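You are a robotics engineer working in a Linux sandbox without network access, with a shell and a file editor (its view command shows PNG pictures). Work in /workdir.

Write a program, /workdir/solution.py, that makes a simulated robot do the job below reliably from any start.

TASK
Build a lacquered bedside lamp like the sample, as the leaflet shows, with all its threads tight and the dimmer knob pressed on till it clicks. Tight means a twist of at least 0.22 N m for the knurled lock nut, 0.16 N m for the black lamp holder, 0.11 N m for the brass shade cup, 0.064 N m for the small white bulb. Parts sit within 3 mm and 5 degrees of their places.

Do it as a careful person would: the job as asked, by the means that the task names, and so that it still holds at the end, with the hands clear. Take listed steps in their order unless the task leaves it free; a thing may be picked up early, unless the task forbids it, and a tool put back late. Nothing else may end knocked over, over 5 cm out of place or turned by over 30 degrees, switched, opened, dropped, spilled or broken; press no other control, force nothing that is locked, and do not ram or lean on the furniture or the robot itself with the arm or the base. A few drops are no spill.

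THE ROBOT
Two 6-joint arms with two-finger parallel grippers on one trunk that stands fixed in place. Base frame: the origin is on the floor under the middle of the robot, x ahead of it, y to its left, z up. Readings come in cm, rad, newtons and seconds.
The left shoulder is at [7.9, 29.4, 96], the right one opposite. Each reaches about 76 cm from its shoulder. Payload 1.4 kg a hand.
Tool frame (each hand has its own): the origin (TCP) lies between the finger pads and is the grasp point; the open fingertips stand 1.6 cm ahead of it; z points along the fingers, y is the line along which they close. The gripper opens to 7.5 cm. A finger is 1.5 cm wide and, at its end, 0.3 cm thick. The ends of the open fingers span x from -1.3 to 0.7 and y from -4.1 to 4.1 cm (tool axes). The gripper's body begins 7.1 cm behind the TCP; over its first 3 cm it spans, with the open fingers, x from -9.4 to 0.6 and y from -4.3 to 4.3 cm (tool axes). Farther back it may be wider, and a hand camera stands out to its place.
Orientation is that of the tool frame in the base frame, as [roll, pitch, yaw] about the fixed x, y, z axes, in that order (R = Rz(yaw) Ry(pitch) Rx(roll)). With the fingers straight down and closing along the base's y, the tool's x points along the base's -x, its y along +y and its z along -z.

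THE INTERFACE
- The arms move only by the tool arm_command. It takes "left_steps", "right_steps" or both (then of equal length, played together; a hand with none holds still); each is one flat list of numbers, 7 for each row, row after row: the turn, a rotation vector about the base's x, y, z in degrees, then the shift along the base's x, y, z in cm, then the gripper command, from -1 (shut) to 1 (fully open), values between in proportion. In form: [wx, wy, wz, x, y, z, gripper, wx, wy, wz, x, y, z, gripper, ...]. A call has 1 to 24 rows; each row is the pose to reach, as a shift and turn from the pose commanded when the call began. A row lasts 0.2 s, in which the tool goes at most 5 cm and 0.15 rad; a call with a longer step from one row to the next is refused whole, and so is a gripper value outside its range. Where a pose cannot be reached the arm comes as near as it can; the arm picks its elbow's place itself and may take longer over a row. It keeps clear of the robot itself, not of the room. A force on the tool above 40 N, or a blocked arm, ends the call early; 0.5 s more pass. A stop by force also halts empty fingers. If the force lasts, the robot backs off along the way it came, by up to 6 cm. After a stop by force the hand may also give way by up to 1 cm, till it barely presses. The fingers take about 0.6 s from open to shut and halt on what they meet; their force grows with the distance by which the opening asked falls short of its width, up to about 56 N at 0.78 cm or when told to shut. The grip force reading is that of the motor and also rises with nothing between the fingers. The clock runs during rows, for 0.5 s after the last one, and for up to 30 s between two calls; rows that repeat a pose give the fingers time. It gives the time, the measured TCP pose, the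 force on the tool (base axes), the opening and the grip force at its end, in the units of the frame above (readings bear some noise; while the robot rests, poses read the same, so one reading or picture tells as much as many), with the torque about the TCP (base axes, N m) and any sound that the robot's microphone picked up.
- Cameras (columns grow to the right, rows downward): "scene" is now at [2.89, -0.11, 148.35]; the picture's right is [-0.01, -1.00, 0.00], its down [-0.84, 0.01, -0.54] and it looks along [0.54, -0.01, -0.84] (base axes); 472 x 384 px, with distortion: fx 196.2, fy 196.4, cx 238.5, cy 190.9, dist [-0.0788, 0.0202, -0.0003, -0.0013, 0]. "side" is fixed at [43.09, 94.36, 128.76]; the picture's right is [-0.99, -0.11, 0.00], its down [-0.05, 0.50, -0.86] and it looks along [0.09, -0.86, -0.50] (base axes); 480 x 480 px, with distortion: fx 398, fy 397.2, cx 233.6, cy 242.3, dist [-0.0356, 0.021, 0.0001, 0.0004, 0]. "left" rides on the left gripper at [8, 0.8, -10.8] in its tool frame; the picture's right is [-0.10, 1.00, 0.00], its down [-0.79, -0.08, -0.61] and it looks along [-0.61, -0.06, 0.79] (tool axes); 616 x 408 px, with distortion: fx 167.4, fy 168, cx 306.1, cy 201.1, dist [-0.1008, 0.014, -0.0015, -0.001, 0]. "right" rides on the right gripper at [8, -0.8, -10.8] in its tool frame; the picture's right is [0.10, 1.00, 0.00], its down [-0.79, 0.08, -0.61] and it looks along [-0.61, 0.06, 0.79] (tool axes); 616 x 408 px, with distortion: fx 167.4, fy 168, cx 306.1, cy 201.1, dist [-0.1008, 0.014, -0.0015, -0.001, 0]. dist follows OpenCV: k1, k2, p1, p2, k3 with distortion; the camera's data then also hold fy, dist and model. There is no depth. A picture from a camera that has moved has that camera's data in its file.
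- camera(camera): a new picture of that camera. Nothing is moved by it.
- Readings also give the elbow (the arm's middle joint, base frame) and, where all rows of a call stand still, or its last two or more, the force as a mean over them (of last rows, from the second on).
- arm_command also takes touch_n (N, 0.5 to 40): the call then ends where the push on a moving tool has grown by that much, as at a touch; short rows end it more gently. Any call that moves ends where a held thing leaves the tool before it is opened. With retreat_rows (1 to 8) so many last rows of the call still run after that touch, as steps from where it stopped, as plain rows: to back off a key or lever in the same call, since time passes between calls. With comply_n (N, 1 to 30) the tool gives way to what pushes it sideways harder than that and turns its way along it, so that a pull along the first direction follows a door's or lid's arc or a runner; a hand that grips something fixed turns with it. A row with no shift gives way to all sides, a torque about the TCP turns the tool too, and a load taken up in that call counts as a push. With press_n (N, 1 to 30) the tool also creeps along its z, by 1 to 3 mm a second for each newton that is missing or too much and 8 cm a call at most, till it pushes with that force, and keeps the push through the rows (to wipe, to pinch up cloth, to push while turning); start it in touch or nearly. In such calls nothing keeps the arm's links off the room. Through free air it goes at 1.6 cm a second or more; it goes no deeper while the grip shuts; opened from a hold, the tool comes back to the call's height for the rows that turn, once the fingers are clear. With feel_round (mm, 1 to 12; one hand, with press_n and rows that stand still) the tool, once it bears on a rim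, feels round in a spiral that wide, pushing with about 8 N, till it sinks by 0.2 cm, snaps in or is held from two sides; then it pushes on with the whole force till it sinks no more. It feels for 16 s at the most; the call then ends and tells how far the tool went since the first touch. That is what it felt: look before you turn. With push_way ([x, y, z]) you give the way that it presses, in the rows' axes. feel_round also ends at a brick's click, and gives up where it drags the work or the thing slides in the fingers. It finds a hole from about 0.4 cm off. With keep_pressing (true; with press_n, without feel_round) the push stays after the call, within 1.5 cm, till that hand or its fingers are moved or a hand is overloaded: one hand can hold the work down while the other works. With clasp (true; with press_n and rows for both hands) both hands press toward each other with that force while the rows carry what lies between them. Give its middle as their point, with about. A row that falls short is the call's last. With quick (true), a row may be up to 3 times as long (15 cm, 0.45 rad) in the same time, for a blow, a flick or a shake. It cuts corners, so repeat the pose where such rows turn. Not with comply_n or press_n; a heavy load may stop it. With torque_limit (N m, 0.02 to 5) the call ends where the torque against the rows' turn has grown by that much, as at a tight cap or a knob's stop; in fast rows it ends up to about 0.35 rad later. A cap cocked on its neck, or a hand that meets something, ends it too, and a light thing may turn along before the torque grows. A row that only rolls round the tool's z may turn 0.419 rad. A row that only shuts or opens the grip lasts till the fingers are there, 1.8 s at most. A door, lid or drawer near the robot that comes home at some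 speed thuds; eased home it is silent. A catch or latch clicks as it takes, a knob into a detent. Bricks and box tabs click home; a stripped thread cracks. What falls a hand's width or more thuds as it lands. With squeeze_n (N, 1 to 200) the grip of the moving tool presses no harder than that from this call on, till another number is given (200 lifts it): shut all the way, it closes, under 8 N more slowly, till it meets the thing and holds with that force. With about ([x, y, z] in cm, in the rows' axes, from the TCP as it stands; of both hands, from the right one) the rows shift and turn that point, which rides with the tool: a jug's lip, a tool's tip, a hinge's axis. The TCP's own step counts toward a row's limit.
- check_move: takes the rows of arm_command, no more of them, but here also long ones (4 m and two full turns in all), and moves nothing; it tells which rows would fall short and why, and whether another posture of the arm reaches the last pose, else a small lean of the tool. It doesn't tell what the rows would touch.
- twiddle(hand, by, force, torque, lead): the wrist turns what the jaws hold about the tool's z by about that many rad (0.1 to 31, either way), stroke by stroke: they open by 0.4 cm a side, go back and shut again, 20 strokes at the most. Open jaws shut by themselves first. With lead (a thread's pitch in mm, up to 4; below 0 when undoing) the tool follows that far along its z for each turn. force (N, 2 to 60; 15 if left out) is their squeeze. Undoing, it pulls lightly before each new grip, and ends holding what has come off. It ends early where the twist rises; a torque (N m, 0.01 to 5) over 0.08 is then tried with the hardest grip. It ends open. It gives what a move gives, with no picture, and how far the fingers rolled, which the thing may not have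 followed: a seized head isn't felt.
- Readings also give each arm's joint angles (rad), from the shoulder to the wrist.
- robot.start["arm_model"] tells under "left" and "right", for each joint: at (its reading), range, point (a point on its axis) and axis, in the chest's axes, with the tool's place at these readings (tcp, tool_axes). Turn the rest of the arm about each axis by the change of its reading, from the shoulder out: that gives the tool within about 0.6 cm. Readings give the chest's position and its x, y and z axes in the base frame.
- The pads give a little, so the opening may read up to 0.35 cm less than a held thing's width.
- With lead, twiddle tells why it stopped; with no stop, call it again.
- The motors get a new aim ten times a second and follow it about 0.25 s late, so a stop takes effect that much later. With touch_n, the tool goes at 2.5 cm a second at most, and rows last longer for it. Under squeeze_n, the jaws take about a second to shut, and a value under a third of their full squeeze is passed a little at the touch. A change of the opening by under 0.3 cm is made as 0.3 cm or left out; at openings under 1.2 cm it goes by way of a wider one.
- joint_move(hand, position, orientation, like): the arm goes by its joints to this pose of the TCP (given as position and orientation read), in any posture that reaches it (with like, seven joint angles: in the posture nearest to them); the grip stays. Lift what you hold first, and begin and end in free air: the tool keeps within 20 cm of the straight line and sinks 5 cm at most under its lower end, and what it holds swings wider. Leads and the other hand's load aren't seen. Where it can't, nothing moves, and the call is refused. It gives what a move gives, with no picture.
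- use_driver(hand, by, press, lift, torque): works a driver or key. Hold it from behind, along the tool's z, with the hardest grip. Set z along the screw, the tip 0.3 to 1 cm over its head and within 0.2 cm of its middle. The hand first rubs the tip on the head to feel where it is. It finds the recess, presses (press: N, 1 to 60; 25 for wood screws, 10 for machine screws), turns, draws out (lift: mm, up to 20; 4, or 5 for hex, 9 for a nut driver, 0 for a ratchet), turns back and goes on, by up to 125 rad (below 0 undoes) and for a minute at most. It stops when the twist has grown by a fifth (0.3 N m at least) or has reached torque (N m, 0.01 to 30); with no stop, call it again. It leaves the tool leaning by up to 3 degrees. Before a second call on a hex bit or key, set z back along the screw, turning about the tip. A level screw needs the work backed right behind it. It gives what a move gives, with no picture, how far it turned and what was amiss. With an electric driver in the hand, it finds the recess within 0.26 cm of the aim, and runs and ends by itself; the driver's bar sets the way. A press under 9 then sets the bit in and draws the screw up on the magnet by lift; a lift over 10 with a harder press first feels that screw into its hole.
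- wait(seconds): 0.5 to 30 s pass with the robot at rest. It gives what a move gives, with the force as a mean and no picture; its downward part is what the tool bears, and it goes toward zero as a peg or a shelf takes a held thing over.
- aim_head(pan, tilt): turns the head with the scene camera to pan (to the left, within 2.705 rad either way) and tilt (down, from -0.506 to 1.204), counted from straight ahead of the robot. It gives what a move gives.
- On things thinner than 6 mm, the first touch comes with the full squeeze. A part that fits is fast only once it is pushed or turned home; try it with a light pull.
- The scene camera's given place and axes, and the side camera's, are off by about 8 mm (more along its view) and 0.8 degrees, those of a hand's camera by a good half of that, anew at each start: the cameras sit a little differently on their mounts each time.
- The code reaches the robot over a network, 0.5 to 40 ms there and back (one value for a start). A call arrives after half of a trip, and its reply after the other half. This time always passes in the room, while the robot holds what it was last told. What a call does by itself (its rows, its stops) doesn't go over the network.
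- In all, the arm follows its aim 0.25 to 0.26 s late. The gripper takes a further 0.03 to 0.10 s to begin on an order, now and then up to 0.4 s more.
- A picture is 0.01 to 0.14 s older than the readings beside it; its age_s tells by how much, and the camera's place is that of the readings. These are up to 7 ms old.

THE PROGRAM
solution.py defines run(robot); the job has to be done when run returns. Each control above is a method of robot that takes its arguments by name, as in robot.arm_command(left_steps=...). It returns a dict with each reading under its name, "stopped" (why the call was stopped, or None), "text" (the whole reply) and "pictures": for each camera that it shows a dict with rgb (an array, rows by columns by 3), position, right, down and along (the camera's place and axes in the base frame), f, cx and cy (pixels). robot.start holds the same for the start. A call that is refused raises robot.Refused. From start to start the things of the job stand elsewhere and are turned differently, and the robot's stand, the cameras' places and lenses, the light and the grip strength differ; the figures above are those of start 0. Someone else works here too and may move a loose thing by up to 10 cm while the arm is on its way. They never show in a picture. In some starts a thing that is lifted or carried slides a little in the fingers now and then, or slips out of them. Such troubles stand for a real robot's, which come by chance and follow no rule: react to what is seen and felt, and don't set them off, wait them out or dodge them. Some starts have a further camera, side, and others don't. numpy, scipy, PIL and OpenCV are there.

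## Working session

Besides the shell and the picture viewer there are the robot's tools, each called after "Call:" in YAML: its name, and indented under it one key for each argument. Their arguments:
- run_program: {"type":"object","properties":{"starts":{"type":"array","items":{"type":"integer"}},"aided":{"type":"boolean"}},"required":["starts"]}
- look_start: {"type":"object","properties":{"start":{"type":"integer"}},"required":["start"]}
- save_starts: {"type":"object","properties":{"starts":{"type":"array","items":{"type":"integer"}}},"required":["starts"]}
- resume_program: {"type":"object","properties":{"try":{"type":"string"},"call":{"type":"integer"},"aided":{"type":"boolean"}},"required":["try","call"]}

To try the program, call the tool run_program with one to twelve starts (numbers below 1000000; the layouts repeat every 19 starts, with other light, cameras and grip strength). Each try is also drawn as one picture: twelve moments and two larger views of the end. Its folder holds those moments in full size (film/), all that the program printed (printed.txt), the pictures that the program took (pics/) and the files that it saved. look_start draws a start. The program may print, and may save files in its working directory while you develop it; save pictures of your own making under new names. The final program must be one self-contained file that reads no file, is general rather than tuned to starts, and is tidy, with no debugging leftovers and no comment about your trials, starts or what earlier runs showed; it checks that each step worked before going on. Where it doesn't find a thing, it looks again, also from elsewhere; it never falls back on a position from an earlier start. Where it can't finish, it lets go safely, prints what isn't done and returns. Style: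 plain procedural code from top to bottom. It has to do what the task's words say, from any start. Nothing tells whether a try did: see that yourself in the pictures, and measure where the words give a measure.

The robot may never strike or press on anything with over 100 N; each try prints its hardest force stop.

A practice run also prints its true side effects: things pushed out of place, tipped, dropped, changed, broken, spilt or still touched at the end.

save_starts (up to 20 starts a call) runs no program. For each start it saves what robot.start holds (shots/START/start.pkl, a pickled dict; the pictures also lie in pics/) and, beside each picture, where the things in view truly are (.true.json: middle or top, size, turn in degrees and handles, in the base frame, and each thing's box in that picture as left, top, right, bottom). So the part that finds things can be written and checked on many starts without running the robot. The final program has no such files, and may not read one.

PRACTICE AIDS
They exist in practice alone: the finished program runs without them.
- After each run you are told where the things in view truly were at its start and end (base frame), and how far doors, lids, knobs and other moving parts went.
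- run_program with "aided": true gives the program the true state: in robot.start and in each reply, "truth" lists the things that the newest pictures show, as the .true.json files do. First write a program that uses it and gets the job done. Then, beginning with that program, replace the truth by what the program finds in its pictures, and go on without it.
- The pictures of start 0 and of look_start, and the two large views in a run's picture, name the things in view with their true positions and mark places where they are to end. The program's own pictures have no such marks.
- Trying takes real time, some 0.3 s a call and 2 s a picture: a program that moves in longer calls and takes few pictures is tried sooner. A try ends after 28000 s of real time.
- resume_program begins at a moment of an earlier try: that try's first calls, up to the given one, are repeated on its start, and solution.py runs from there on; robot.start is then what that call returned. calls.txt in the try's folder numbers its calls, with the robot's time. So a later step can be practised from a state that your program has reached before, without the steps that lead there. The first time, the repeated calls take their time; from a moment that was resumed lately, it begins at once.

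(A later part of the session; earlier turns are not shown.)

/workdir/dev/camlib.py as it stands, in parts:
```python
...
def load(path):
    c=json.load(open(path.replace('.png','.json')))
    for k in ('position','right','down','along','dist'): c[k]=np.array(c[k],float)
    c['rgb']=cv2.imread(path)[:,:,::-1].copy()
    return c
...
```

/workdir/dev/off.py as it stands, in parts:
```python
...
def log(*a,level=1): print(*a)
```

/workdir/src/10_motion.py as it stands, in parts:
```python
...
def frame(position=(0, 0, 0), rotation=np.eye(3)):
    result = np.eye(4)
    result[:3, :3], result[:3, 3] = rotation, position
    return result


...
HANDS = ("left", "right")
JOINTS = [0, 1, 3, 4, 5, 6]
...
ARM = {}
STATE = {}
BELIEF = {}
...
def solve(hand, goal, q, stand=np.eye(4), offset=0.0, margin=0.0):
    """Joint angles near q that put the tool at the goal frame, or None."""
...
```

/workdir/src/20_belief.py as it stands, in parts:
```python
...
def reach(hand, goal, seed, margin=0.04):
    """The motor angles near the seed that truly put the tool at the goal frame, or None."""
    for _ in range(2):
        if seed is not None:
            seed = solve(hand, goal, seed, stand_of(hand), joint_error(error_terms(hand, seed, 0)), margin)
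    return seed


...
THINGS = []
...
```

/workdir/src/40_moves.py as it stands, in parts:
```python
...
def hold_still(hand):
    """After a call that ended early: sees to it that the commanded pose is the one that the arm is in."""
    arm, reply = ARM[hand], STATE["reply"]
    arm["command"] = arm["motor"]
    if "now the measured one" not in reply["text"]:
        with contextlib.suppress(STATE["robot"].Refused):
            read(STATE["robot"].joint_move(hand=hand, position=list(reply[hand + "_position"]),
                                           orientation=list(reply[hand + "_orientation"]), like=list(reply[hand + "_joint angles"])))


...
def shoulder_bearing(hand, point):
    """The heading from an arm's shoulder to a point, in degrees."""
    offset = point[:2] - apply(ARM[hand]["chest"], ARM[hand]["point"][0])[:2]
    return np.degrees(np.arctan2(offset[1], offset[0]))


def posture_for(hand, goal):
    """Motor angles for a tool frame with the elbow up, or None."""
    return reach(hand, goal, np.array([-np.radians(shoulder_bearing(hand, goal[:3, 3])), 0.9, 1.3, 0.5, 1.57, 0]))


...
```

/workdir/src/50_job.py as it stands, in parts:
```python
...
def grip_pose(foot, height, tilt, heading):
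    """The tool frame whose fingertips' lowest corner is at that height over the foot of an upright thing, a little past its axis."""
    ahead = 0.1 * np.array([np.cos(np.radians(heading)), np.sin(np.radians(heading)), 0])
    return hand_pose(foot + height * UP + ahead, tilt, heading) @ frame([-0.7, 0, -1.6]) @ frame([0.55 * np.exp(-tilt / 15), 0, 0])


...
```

Call:
resume_program:
  try: "017_start0"
  call: 331
  aided: true

```text
start 0: the program crashed; ended at 1017 s after 296 calls; force stops 0; side effects: ll holder on the floor; ll gallery is still touched; picture: runs/020_start0/film.png
truly, at the start (base frame, cm): red cone middle [37.6, 9.6, 74.9], turned 43.0 degrees; yellow disc middle [44.5, 44.5, 74.4], turned -46.0 degrees; green bead middle [68.5, 36.2, 74.9], turned -47.0 degrees; brass spacer middle [56.9, 34.2, 74.4], turned 66.0 degrees; black vase middle [54.0, 25.7, 75.6], turned -28.0 degrees; brass spacer middle [52.7, 41.0, 74.4], turned 56.0 degrees; red bead middle [44.0, 21.2, 74.9], turned -10.0 degrees; yellow disc middle [40.2, 31.5, 74.4], turned -21.0 degrees; blue bead middle [66.5, 44.6, 74.9], turned -105.0 degrees; green neck middle [68.5, 10.5, 74.7], turned 16.0 degrees; amber lamp shade middle [55.9, -27.6, 77.9], turned -107.0 degrees; black shade crown middle [59.2, -13.8, 75.0], turned 63.0 degrees; knurled lock nut middle [43.4, -3.7, 74.4], turned 81.0 degrees; black lamp holder middle [52.7, -37.5, 75.7], turned 28.0 degrees; brass shade cup middle [67.4, -3.2, 74.7], turned -7.0 degrees; small white bulb middle [44.3, -37.1, 75.3], turned -118.0 degrees
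truly, at the end (base frame, cm): red cone middle [55.0, 5.1, 77.4], turned 47.0 degrees; yellow disc middle [54.9, 5.0, 88.0], turned -49.0 degrees; green bead middle [55.0, 5.0, 80.1], turned -81.0 degrees; brass spacer middle [55.0, 5.1, 85.4], turned 35.0 degrees; black vase middle [55.1, 5.0, 83.4], turned -50.0 degrees; red bead middle [55.0, 5.0, 86.7], turned -26.0 degrees; yellow disc middle [54.9, 5.0, 78.7], turned -50.0 degrees; blue bead middle [54.9, 5.0, 89.4], turned -152.0 degrees; green neck middle [55.0, 5.1, 91.0], turned 31.0 degrees; amber lamp shade middle [55.9, -27.6, 77.9], turned -107.0 degrees; black shade crown middle [59.2, -13.8, 75.0], turned 63.0 degrees; knurled lock nut middle [55.0, 5.0, 92.9], turned -57.0 degrees; black lamp holder middle [18.5, 65.9, 1.7], turned -111.0 degrees; brass shade cup middle [17.1, 0.2, 7.3], turned 113.0 degrees; small white bulb middle [44.3, -37.1, 75.3], turned -118.0 degrees; yellow dimmer knob middle [35.9, -7.7, 74.6], turned 164.0 degrees
), (77.4, 47.0, 0)]
  9 -10.2 0.12 [0.07, -0.06, 0.09] [-6.1, -5.0, -1.8] 49.6 [(95.6, 178.0, 6), (77.4, 47.0, 0)]
  10 -13.1 0.1 [0.07, -0.06, 0.06] [-7.0, -6.1, -2.8] 49.5 [(95.8, 176.0, 6), (77.4, 47.0, 0)]
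  11 -16.3 0.1 [0.07, -0.01, 0.05] [-7.7, -7.3, -2.8] 49.5 [(96.3, 172.0, 6), (77.4, 47.0, 0)]
  12 -19.1 0.1 [0.06, -0.02, 0.05] [-8.0, -6.7, -2.8] 49.3 [(96.3, 170.0, 6), (77.4, 47.0, 0)]
  13 -22.3 0.13 [0.05, -0.07, 0.08] [-7.5, -7.1, -3.4] 49.8 [(96.3, 166.0, 6), (77.4, 47.0, 0)]
  14 -25.0 0.11 [0.05, -0.05, 0.03] [-6.6, -8.2, -3.5] 49.3 [(96.3, 164.0, 6), (77.4, 47.0, 0)]
  15 -28.3 0.17 [0.09, 0.0, 0.1] [-7.9, -8.5, -3.3] 48.8 [(96.4, 160.0, 6), (77.4, 47.0, 0)]
   >> 531 arm_command ['heard: thud']
open [(57.5, 84.0, 16), (77.4, 47.0, 0)]
   >> 533 arm_command ['heard: thud, thud, thud']
== checkpoint holder tight call 533 t 890.4 real 872
  plan cup 12 (0.2, 'right', 47, 23.02)
  hover (0.66, 36) [-0.01 -0.07] 0.97
  low (0.49, 36) [ 0.02 -0.03]
  gripped True 5.58 37.5 [ 1.05 -0.33  1.83]
  lifted (0.7, 28) 5.58 [-0.11  0.   -0.07  0.    0.   -0.  ]
  over (0.46, 20) (0.87, 32) (0.63, 16) (0.86, 10) [-0.21  0.01 -0.01  0.   -0.   -0.  ] [54.94  4.44 74.  ] 0.25
  over (0.45, 20) (0.88, 32) (0.55, 22) (0.88, 9) [-0.22  0.03 -0.02  0.    0.   -0.  ] [54.95  4.48 74.  ] 0.86
  over (0.53, 19) (0.88, 32) (0.56, 20) (0.87, 10) [-0.3   0.04 -0.01  0.    0.   -0.  ] [54.96  4.53 74.  ] 0.51
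sunk [ 0.5  -0.09  0.23] 4.63 [(96.5, 28.0, 11)]
sunk [ 0.79 -0.07  1.06] -1.65 [(95.6, 29.0, 11)]
sunk [ 1.07 -0.08  1.6 ] -6.61 [(95.0, 30.0, 12)]
sunk [ 1.24 -0.26  0.34] -31.7 [(96.2, 31.0, 11)]
  wiggled [ 1.6  -0.06  0.32] [(96.2, 32.0, 12)]
   >> 625 arm_command ['heard: thud']
released [(77.0, -14.0, 63)]
   >> 627 arm_command ['heard: thud, thud']
range -35 35
Traceback (most recent call last):
  File "solution.py", line 1378, in run
    z,tilt,hd=screw(hand,thing,word,top,height,squeeze,0.06,32)
              ~~~~~^^^^^^^^^^^^^^^^^^^^^^^^^^^^^^^^^^^^^^^^^^^^
  File "solution.py", line 1344, in screw
    follow(hand,arc(hand,z,height,tilt,at+ramp(hd+hi-at)))
    ~~~~~~^^^^^^^^^^^^^^^^^^^^^^^^^^^^^^^^^^^^^^^^^^^^^^^^
  File "solution.py", line 775, in follow
    for q in path:
             ^^^^
TypeError: 'NoneType' object is not iterable
```

```bash
cd /workdir; cat runs/020_start0/full.txt | grep -v settle | cut -c1-200 | head -110
```

```text
331   plan nut 10 (0.1, 'left', 44, -42.49)
332     via [ 50.04   2.85 101.58]
334   hover (0.91, 36) [ 0.02 -0.01] 1.0
336   low (0.82, 36) [ 0.02 -0.  ]
341   gripped True 2.87 36.4 [ 0.8  -0.02  1.54]
343   lifted (0.78, 19) 2.87 [ 0.02  0.02  0.01  0.   -0.   -0.  ]
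343     via [ 50.15  -4.18 101.01]
345     watch 12 15 1.68
345     via [ 34.16 -39.47  99.36]
351   over (0.38, 18) (0.89, 11) (0.57, 17) (0.91, 31) [-0.03 -0.    0.07  0.   -0.   -0.  ] [54.94  4.44 74.  ] 0.29
357 sunk [ 0.13 -0.04 -0.06] 30.5 [(94.0, 95.0, 0)]
359   wiggled [ 0.02 -0.08  0.47] [(93.5, 96.0, 1)]
361 sunk [ 0.01 -0.07  0.83] 25.25 [(93.1, 96.0, 1)]
363 sunk [ 0.01 -0.04  0.97] 30.83 [(93.0, 95.0, 0)]
365   wiggled [-0.   -0.05  0.97] [(93.0, 95.0, 0)]
369 released [(93.0, 95.0, 0)]
370 range -55 55
372    >> 372 arm_command ['stopped in row 5 (left hand): the torque grew by the amount asked; the commanded pose is now the measured one']
373 0 621.3 [-0.25  0.26 -0.17] 2.81 48.73 -0.22 15.1 [(93.0, 93.0, 0), (77.4, 47.0, 0)]
376 1 631.9 [ 0.02  0.42 -0.02] 2.81 -52.13 0.14 14.1 [(93.0, -7.0, 0), (77.4, 47.0, 0)]
378    >> 378 arm_command ['stopped in row 4 (left hand): the torque grew by the amount asked; the commanded pose is now the measured one']
379 2 639.3 [-0.09  0.46 -0.09] 2.81 54.04 -0.14 15.4 [(93.0, -10.0, 0), (77.4, 47.0, 0)]
381    >> 381 arm_command ['stopped in row 5 (left hand): the torque grew by the amount asked; the commanded pose is now the measured one']
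382 3 643.6 [-0.11  0.28  0.12] 2.77 47.33 -0.22 13.8 [(93.0, -16.0, 0), (77.4, 47.0, 0)]
384 == checkpoint nut seated call 384 t 644.6 real 201
387   1 16.5 0.1 [0.04, 0.08, 0.09] [6.3, -4.3, 0.6] 0.1 
388   2 13.2 0.12 [0.03, 0.07, 0.11] [6.4, -5.2, 2.0] 0.0 
389   3 10.5 0.1 [0.05, 0.1, 0.09] [6.2, -5.1, 1.6] 0.1 
390   4 7.3 0.13 [0.06, 0.11, 0.13] [6.4, -4.1, 2.4] 0.1 
394   1 15.9 0.14 [0.13, 0.1, 0.12] [7.0, -5.0, 1.3] 49.2 [(93.0, -20.0, 0), (77.4, 47.0, 0)]
396   2 13.1 0.15 [0.19, 0.08, 0.12] [6.0, -5.9, 1.3] 49.3 [(93.0, -22.0, 0), (77.4, 47.0, 0)]
398   3 10.0 0.16 [0.14, 0.07, 0.14] [7.5, -4.8, 0.5] 49.0 [(93.0, -25.0, 0), (77.4, 47.0, 0)]
400   4 6.8 0.12 [0.23, 0.09, 0.1] [7.0, -5.6, 0.5] 48.8 [(93.0, -28.0, 0), (77.4, 47.0, 0)]
402   5 4.0 0.12 [0.07, -0.2, 0.12] [-4.9, 2.0, 0.0] 49.0 [(93.0, -31.0, 0), (77.4, 47.0, 0)]
404   6 1.0 0.14 [0.11, -0.19, 0.13] [-1.7, -0.4, 0.6] 48.7 [(93.0, -34.0, 0), (77.4, 47.0, 0)]
406   7 -2.1 0.14 [0.16, -0.13, 0.12] [-2.8, -1.1, 0.2] 48.6 [(93.0, -37.0, 0), (77.4, 47.0, 0)]
408   8 -4.8 0.14 [0.23, 0.01, 0.13] [-1.7, -0.7, -0.2] 49.4 [(92.9, -39.0, 0), (77.4, 47.0, 0)]
410   9 -7.9 0.13 [0.2, -0.04, 0.11] [-2.3, -1.1, 0.1] 48.3 [(92.9, -42.0, 0), (77.4, 47.0, 0)]
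412   10 -11.1 0.12 [0.15, -0.16, 0.09] [-8.3, 1.0, 0.1] 48.8 [(92.9, -45.0, 0), (77.4, 47.0, 0)]
414   11 -14.0 0.13 [0.09, -0.19, 0.1] [-8.7, 2.0, 0.2] 48.9 [(92.9, -48.0, 0), (77.4, 47.0, 0)]
416   12 -16.9 0.16 [0.16, -0.13, 0.12] [-8.5, 1.3, -0.3] 48.3 [(92.9, -51.0, 0), (77.4, 47.0, 0)]
418   13 -20.0 0.14 [0.13, -0.11, 0.1] [-7.7, 0.9, 0.1] 48.4 [(92.9, -54.0, 0), (77.4, 47.0, 0)]
420   14 -23.0 0.16 [0.08, -0.14, 0.12] [-8.7, 1.2, 0.2] 47.7 [(92.9, -57.0, 0), (77.4, 47.0, 0)]
422   15 -25.8 0.16 [0.04, -0.14, 0.12] [-9.0, 2.3, 0.4] 48.2 [(92.9, -59.0, 0), (77.4, 47.0, 0)]
425 open [(92.9, -57.0, 0), (77.4, 47.0, 0)]
426 == checkpoint nut tight call 426 t 691.9 real 372
426   plan holder 11 (0.4, 'right', 44, -9.79)
426     via [ 31.31 -46.8  101.56]
429   hover (0.66, 46) [0.06 0.09] 1.0
431   low (0.71, 13) [0.04 0.09]
439   gripped True 2.96 37.1 [0.98 0.1  1.54]
441   lifted None 2.96 [ 0.  0. -0.  0.  0.  0.]
442     via [ 65.77 -31.42 108.08]
445     watch 12 15 2.16
450   over (0.91, 20) (0.87, 31) (0.57, 17) (0.82, 11) [-0.07  0.    0.01 -0.   -0.    0.  ] [54.93  4.44 74.  ] 0.59
454   over (0.79, 17) (0.85, 31) (0.65, 16) (0.86, 13) [-0.06 -0.    0.01 -0.   -0.    0.  ] [54.94  4.41 74.  ] 0.02
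456 sunk [-0.08 -0.04  0.17] 12.23 [(95.1, 72.0, 2)]
458 sunk [-0.1  -0.05  0.2 ] 14.77 [(95.1, 72.0, 2)]
460   wiggled [-0.15  0.    0.17] [(95.1, 73.0, 2)]
464 released [(95.2, 89.0, 6)]
465 range -40 40
468 0 760.4 [ 0.54 -0.15  0.61] 2.98 -39.98 0.13 12.1 [(95.3, -5.0, 8), (77.4, 47.0, 0)]
471 1 773.4 [ 0.49 -0.11  0.57] 2.47 -39.83 0.07 14.0 [(95.2, -88.0, 4), (77.4, 47.0, 0)]
474 2 785.2 [ 0.43 -0.07  0.62] 2.96 -40.13 0.07 9.4 [(95.2, -176.0, 6), (77.4, 47.0, 0)]
477 3 797.1 [ 0.38 -0.2   0.58] 2.98 -39.74 0.08 12.2 [(95.2, 105.0, 6), (77.4, 47.0, 0)]
480 4 809.0 [ 0.53 -0.08  0.59] 2.99 -39.85 0.11 11.9 [(95.2, 26.0, 5), (77.4, 47.0, 0)]
483 5 821.3 [ 0.51 -0.11  0.7 ] 2.99 -39.91 0.08 11.4 [(95.3, -45.0, 4), (77.4, 47.0, 0)]
486 6 832.8 [ 0.44 -0.18  0.65] 3.09 -40.03 0.07 13.2 [(95.5, -123.0, 5), (77.4, 47.0, 0)]
488    >> 488 arm_command ['stopped in row 8 (right hand): the torque grew by the amount asked; the commanded pose is now the measured one']
489 7 842.2 [ 0.49 -0.1   0.63] 2.47 5.61 -0.06 14.3 [(95.2, -155.0, 5), (77.4, 47.0, 0)]
491 == checkpoint holder seated call 491 t 843.4 real 776
494   1 13.6 0.07 [-0.05, 0.07, 0.07] [9.8, 4.5, 1.9] 0.1 
495   2 10.8 0.07 [-0.05, 0.05, 0.06] [7.4, 4.0, 1.3] 0.0 
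496   3 7.8 0.06 [-0.06, 0.05, 0.06] [8.5, 4.8, 1.9] 0.0 
497   4 4.9 0.08 [-0.02, 0.06, 0.09] [8.0, 4.2, 1.5] 0.2 
501   1 13.9 0.06 [-0.04, 0.08, 0.06] [8.2, 5.2, 1.5] 49.6 [(95.2, -157.0, 6), (77.4, 47.0, 0)]
503   2 10.7 0.06 [0.0, 0.04, 0.06] [8.6, 4.8, 1.3] 49.3 [(95.2, -161.0, 6), (77.4, 47.0, 0)]
505   3 7.8 0.05 [-0.05, 0.08, 0.06] [8.6, 5.9, 1.4] 49.4 [(95.2, -164.0, 6), (77.4, 47.0, 0)]
507   4 4.6 0.07 [-0.08, 0.08, 0.08] [9.8, 5.5, 1.4] 49.2 [(95.2, -167.0, 6), (77.4, 47.0, 0)]
509   5 1.6 0.06 [-0.08, 0.09, 0.07] [9.5, 5.4, 2.2] 49.4 [(95.2, -170.0, 6), (77.4, 47.0, 0)]
511   6 -1.2 0.09 [0.01, -0.1, 0.08] [2.3, 0.3, -2.2] 49.5 [(95.3, -172.0, 5), (77.4, 47.0, 0)]
513   7 -4.6 0.08 [0.04, -0.09, 0.06] [-2.8, -3.4, 0.4] 49.2 [(95.3, -176.0, 6), (77.4, 47.0, 0)]
515   8 -7.3 0.14 [0.06, -0.07, 0.12] [-3.9, -3.9, -0.4] 49.5 [(95.3, -179.0, 6), (77.4, 47.0, 0)]
517   9 -10.2 0.12 [0.07, -0.06, 0.09] [-6.1, -5.0, -1.8] 49.6 [(95.6, 178.0, 6), (77.4, 47.0, 0)]
519   10 -13.1 0.1 [0.07, -0.06, 0.06] [-7.0, -6.1, -2.8] 49.5 [(95.8, 176.0, 6), (77.4, 47.0, 0)]
521   11 -16.3 0.1 [0.07, -0.01, 0.05] [-7.7, -7.3, -2.8] 49.5 [(96.3, 172.0, 6), (77.4, 47.0, 0)]
523   12 -19.1 0.1 [0.06, -0.02, 0.05] [-8.0, -6.7, -2.8] 49.3 [(96.3, 170.0, 6), (77.4, 47.0, 0)]
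525   13 -22.3 0.13 [0.05, -0.07, 0.08] [-7.5, -7.1, -3.4] 49.8 [(96.3, 166.0, 6), (77.4, 47.0, 0)]
527   14 -25.0 0.11 [0.05, -0.05, 0.03] [-6.6, -8.2, -3.5] 49.3 [(96.3, 164.0, 6), (77.4, 47.0, 0)]
529   15 -28.3 0.17 [0.09, 0.0, 0.1] [-7.9, -8.5, -3.3] 48.8 [(96.4, 160.0, 6), (77.4, 47.0, 0)]
531    >> 531 arm_command ['heard: thud']
532 open [(57.5, 84.0, 16), (77.4, 47.0, 0)]
533    >> 533 arm_command ['heard: thud, thud, thud']
533 == checkpoint holder tight call 533 t 890.4 real 872
533   plan cup 12 (0.2, 'right', 47, 23.02)
533     via [ 63.95  -0.82 104.36]
535   hover (0.66, 36) [-0.01 -0.07] 0.97
537   low (0.49, 36) [ 0.02 -0.03]
555   gripped True 5.58 37.5 [ 1.05 -0.33  1.83]
557   lifted (0.7, 28) 5.58 [-0.11  0.   -0.07  0.    0.   -0.  ]
557     via [ 64.37  -1.02 104.01]
559     watch 12 15 1.91
564   over (0.46, 20) (0.87, 32) (0.63, 16) (0.86, 10) [-0.21  0.01 -0.01  0.   -0.   -0.  ] [54.94  4.44 74.  ] 0.25
581   over (0.45, 20) (0.88, 32) (0.55, 22) (0.88, 9) [-0.22  0.03 -0.02  0.    0.   -0.  ] [54.95  4.48 74.  ] 0.86
598   over (0.53, 19) (0.88, 32) (0.56, 20) (0.87, 10) [-0.3   0.04 -0.01  0.    0.   -0.  ] [54.96  4.53 74.  ] 0.51
614 sunk [ 0.5  -0.09  0.23] 4.63 [(96.5, 28.0, 11)]
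616 sunk [ 0.79 -0.07  1.06] -1.65 [(95.6, 29.0, 11)]
618 sunk [ 1.07 -0.08  1.6 ] -6.61 [(95.0, 30.0, 12)]
620 sunk [ 1.24 -0.26  0.34] -31.7 [(96.2, 31.0, 11)]
622   wiggled [ 1.6  -0.06  0.32] [(96.2, 32.0, 12)]
```

```bash
cd /workdir && cat > /tmp/a.py <<'E'
import sys; sys.path.insert(0,'dev')
from off import *
import matplotlib; matplotlib.use('Agg'); import matplotlib.pyplot as plt
a,b,t,s=pickle.load(open('runs/017_start0/ck31.pkl','rb')); ARM.update(a)
L=pickle.load(open('runs/017_start0/log.pkl','rb'))+pickle.load(open('runs/020_start0/log.pkl','rb'))
fig,ax=plt.subplots(6,2,figsize=(16,11))
for j,h in enumerate(HANDS):
    D=[];last=None
    for i,(c,name,kw,r,cmd) in enumerate(L[:-1]):
        if name=='arm_command' and h+'_steps' in kw:
            T=frame(r[h+'_position'],Rotation.from_euler('xyz',r[h+'_orientation']).as_matrix())
            q=solve(h,T,np.array(r[h+'_joint angles'])[JOINTS])
            if q is None: continue
            if last is not None: D.append((c,*(L[i+1][4][h]-q)*1000,*(q-last)*1000))
            last=q
    D=np.array(D)
    for k in range(6):
        for sg,col in((1,'r'),(-1,'b')):
            m=D[:,7+k]*sg>8
            ax[k,j].plot(D[m,0],D[m,1+k],col+'.')
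        ax[k,j].set_ylim(-60,60); ax[k,j].grid()
plt.tight_layout(); plt.savefig('v/m.png',dpi=80)
E
python3 /tmp/a.py
```

```text
Traceback (most recent call last):
  File "/tmp/a.py", line 3, in <module>
    import matplotlib; matplotlib.use('Agg'); import matplotlib.pyplot as plt
    ^^^^^^^^^^^^^^^^^
ModuleNotFoundError: No module named 'matplotlib'
```

```bash
cd /workdir && cat > /tmp/a.py <<'E'
import sys; sys.path.insert(0,'dev')
from off import *
runs=sys.argv[1:]
a,b,t,s=pickle.load(open(glob.glob(f'runs/{runs[0]}/ck*.pkl')[0],'rb')); ARM.update(a)
L=sum([pickle.load(open(f'runs/{r}/log.pkl','rb')) for r in runs],[])
W=np.full((6*150,1400,3),255,np.uint8); N=L[-1][0]
for j,h in enumerate(HANDS):
    D=[];last=None
    for i,(c,name,kw,r,cmd) in enumerate(L[:-1]):
        if name=='arm_command' and h+'_steps' in kw:
            T=frame(r[h+'_position'],Rotation.from_euler('xyz',r[h+'_orientation']).as_matrix())
            q=solve(h,T,np.array(r[h+'_joint angles'])[JOINTS])
            if q is None: continue
            if last is not None: D.append((c,*(L[i+1][4][h]-q)*1000,*(q-last)*1000))
            last=q
    D=np.array(D)
    for k in range(6):
        for v in(-40,-20,0,20,40): cv2.line(W,(j*700,k*150+75-int(v*1.4)),(j*700+690,k*150+75-int(v*1.4)),(0,0,0) if v==0 else (210,210,210))
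        for c in range(0,N,100): cv2.line(W,(j*700+int(c*690/N),k*150+10),(j*700+int(c*690/N),k*150+140),(210,210,210))
        for sg,col in((1,(255,0,0)),(-1,(0,0,255))):
            for d in D[D[:,7+k]*sg>8]: cv2.circle(W,(j*700+int(d[0]*690/N),k*150+75-int(np.clip(d[1+k],-52,52)*1.4)),2,col,-1)
Image.fromarray(W).save('v/m.png')
E
cp /tmp/a.py dev/lags.py; python3 dev/lags.py 017_start0 020_start0
```

```text
(no output)
```

View /workdir/v/m.png

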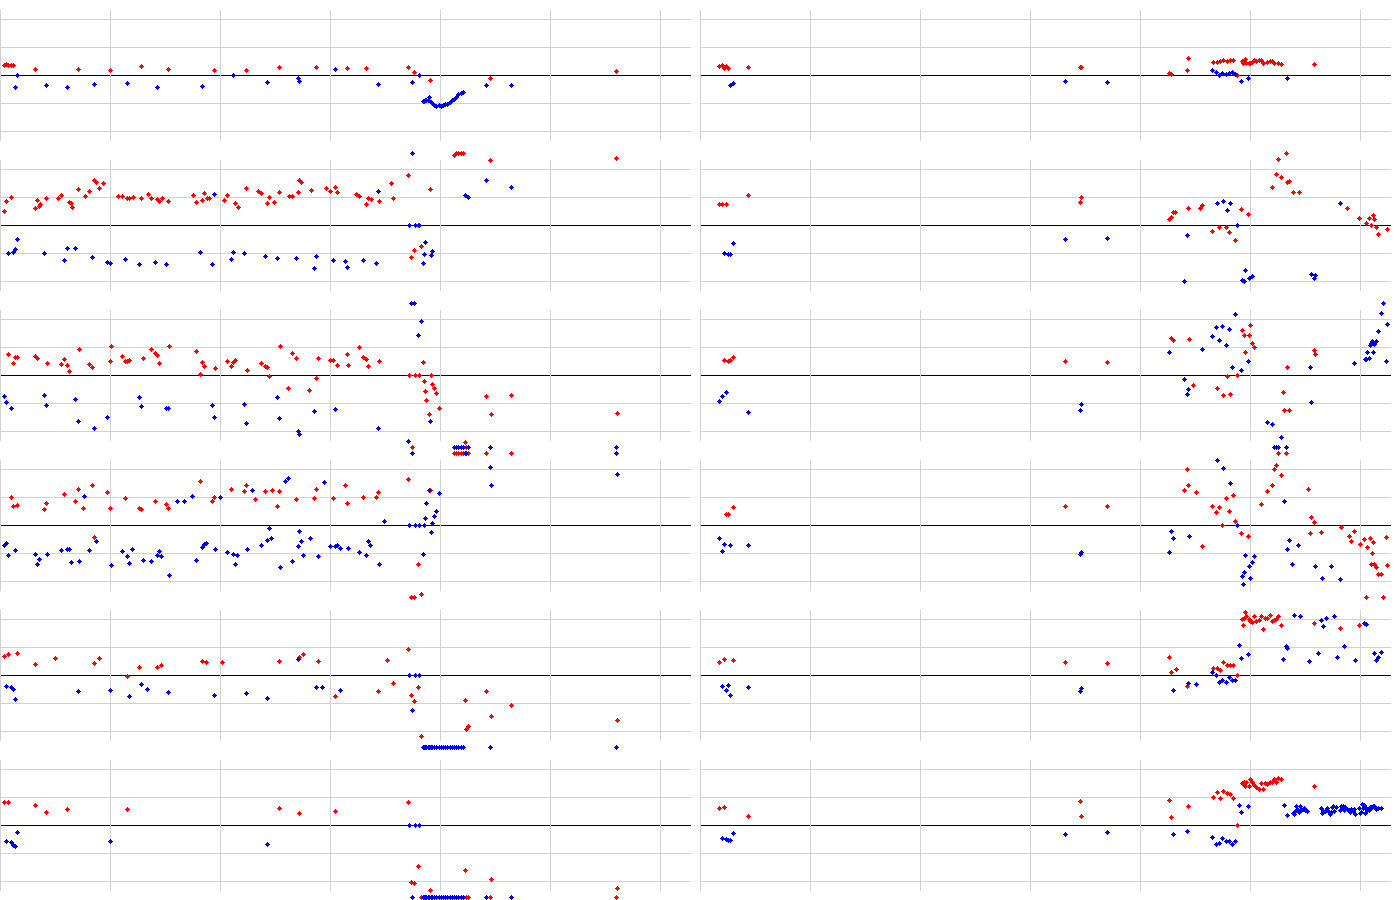

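```bash
cd /workdir
cat > /tmp/a.py <<'E'
import sys; sys.path.insert(0,'dev')
from off import *
a,b,t,s=pickle.load(open('runs/017_start0/ck331.pkl','rb')); ARM.update(a);BELIEF.update(b);THINGS[:]=t;STATE.update(s)
h='left'
for z in (92.5,98):
  for r in (45,50,55,60):
    P=np.array([6+r*np.cos(-.5),30+r*np.sin(-.5),z]); hd=shoulder_bearing(h,P); o=[]
    for tilt in (35,45,55,65,75,85,95):
        q0=posture_for(h,grip_pose(P,0.2,tilt,hd)); 
        if q0 is None: o.append((tilt,None)); continue
        q=q0;hi=0
        while hi<90:
            q=reach(h,grip_pose(P,0.2,tilt,hd+hi+5),q,0.1)
            if q is None or q[2]<0.55: break
            hi+=5
        o.append((tilt,hi,round(q0[2],1),round(q0[3],1)))
    print(z,r,o)
E
python3 /tmp/a.py
```

```text
92.5 45 [(35, 75, np.float64(1.7), np.float64(0.6)), (45, 75, np.float64(1.9), np.float64(0.3)), (55, 75, np.float64(2.1), np.float64(-0.0)), (65, 75, np.float64(2.3), np.float64(-0.4)), (75, 70, np.float64(2.5), np.float64(-0.7)), (85, 60, np.float64(2.6), np.float64(-1.1)), (95, None)]
92.5 50 [(35, 65, np.float64(1.4), np.float64(0.7)), (45, 70, np.float64(1.7), np.float64(0.4)), (55, 70, np.float64(1.9), np.float64(0.0)), (65, 70, np.float64(2.1), np.float64(-0.3)), (75, 70, np.float64(2.3), np.float64(-0.7)), (85, 60, np.float64(2.4), np.float64(-1.1)), (95, 0, np.float64(2.5), np.float64(-1.5))]
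92.5 55 [(35, 40, np.float64(1.0), np.float64(0.8)), (45, 55, np.float64(1.4), np.float64(0.4)), (55, 65, np.float64(1.7), np.float64(0.1)), (65, 65, np.float64(1.9), np.float64(-0.3)), (75, 70, np.float64(2.1), np.float64(-0.6)), (85, 65, np.float64(2.2), np.float64(-1.0)), (95, 60, np.float64(2.2), np.float64(-1.3))]
92.5 60 [(35, None), (45, 35, np.float64(1.0), np.float64(0.6)), (55, 50, np.float64(1.4), np.float64(0.2)), (65, 55, np.float64(1.6), np.float64(-0.2)), (75, 60, np.float64(1.8), np.float64(-0.5)), (85, 65, np.float64(1.9), np.float64(-0.9)), (95, 65, np.float64(2.0), np.float64(-1.2))]
98 45 [(35, 65, np.float64(1.5), np.float64(0.8)), (45, 70, np.float64(1.7), np.float64(0.5)), (55, 70, np.float64(2.0), np.float64(0.2)), (65, 70, np.float64(2.2), np.float64(-0.1)), (75, 70, np.float64(2.4), np.float64(-0.5)), (85, 60, np.float64(2.5), np.float64(-0.8)), (95, 55, np.float64(2.6), np.float64(-1.3))]
98 50 [(35, 55, np.float64(1.1), np.float64(0.9)), (45, 60, np.float64(1.5), np.float64(0.6)), (55, 65, np.float64(1.8), np.float64(0.2)), (65, 70, np.float64(2.0), np.float64(-0.1)), (75, 70, np.float64(2.2), np.float64(-0.4)), (85, 60, np.float64(2.3), np.float64(-0.8)), (95, 60, np.float64(2.4), np.float64(-1.2))]
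98 55 [(35, 15, np.float64(0.6), np.float64(1.1)), (45, 45, np.float64(1.2), np.float64(0.7)), (55, 55, np.float64(1.5), np.float64(0.3)), (65, 60, np.float64(1.8), np.float64(-0.0)), (75, 65, np.float64(2.0), np.float64(-0.4)), (85, 65, np.float64(2.1), np.float64(-0.8)), (95, 60, np.float64(2.2), np.float64(-1.1))]
98 60 [(35, None), (45, 15, np.float64(0.7), np.float64(0.9)), (55, 40, np.float64(1.2), np.float64(0.4)), (65, 50, np.float64(1.5), np.float64(0.0)), (75, 60, np.float64(1.7), np.float64(-0.3)), (85, 65, np.float64(1.9), np.float64(-0.7)), (95, 65, np.float64(2.0), np.float64(-1.0))]
```

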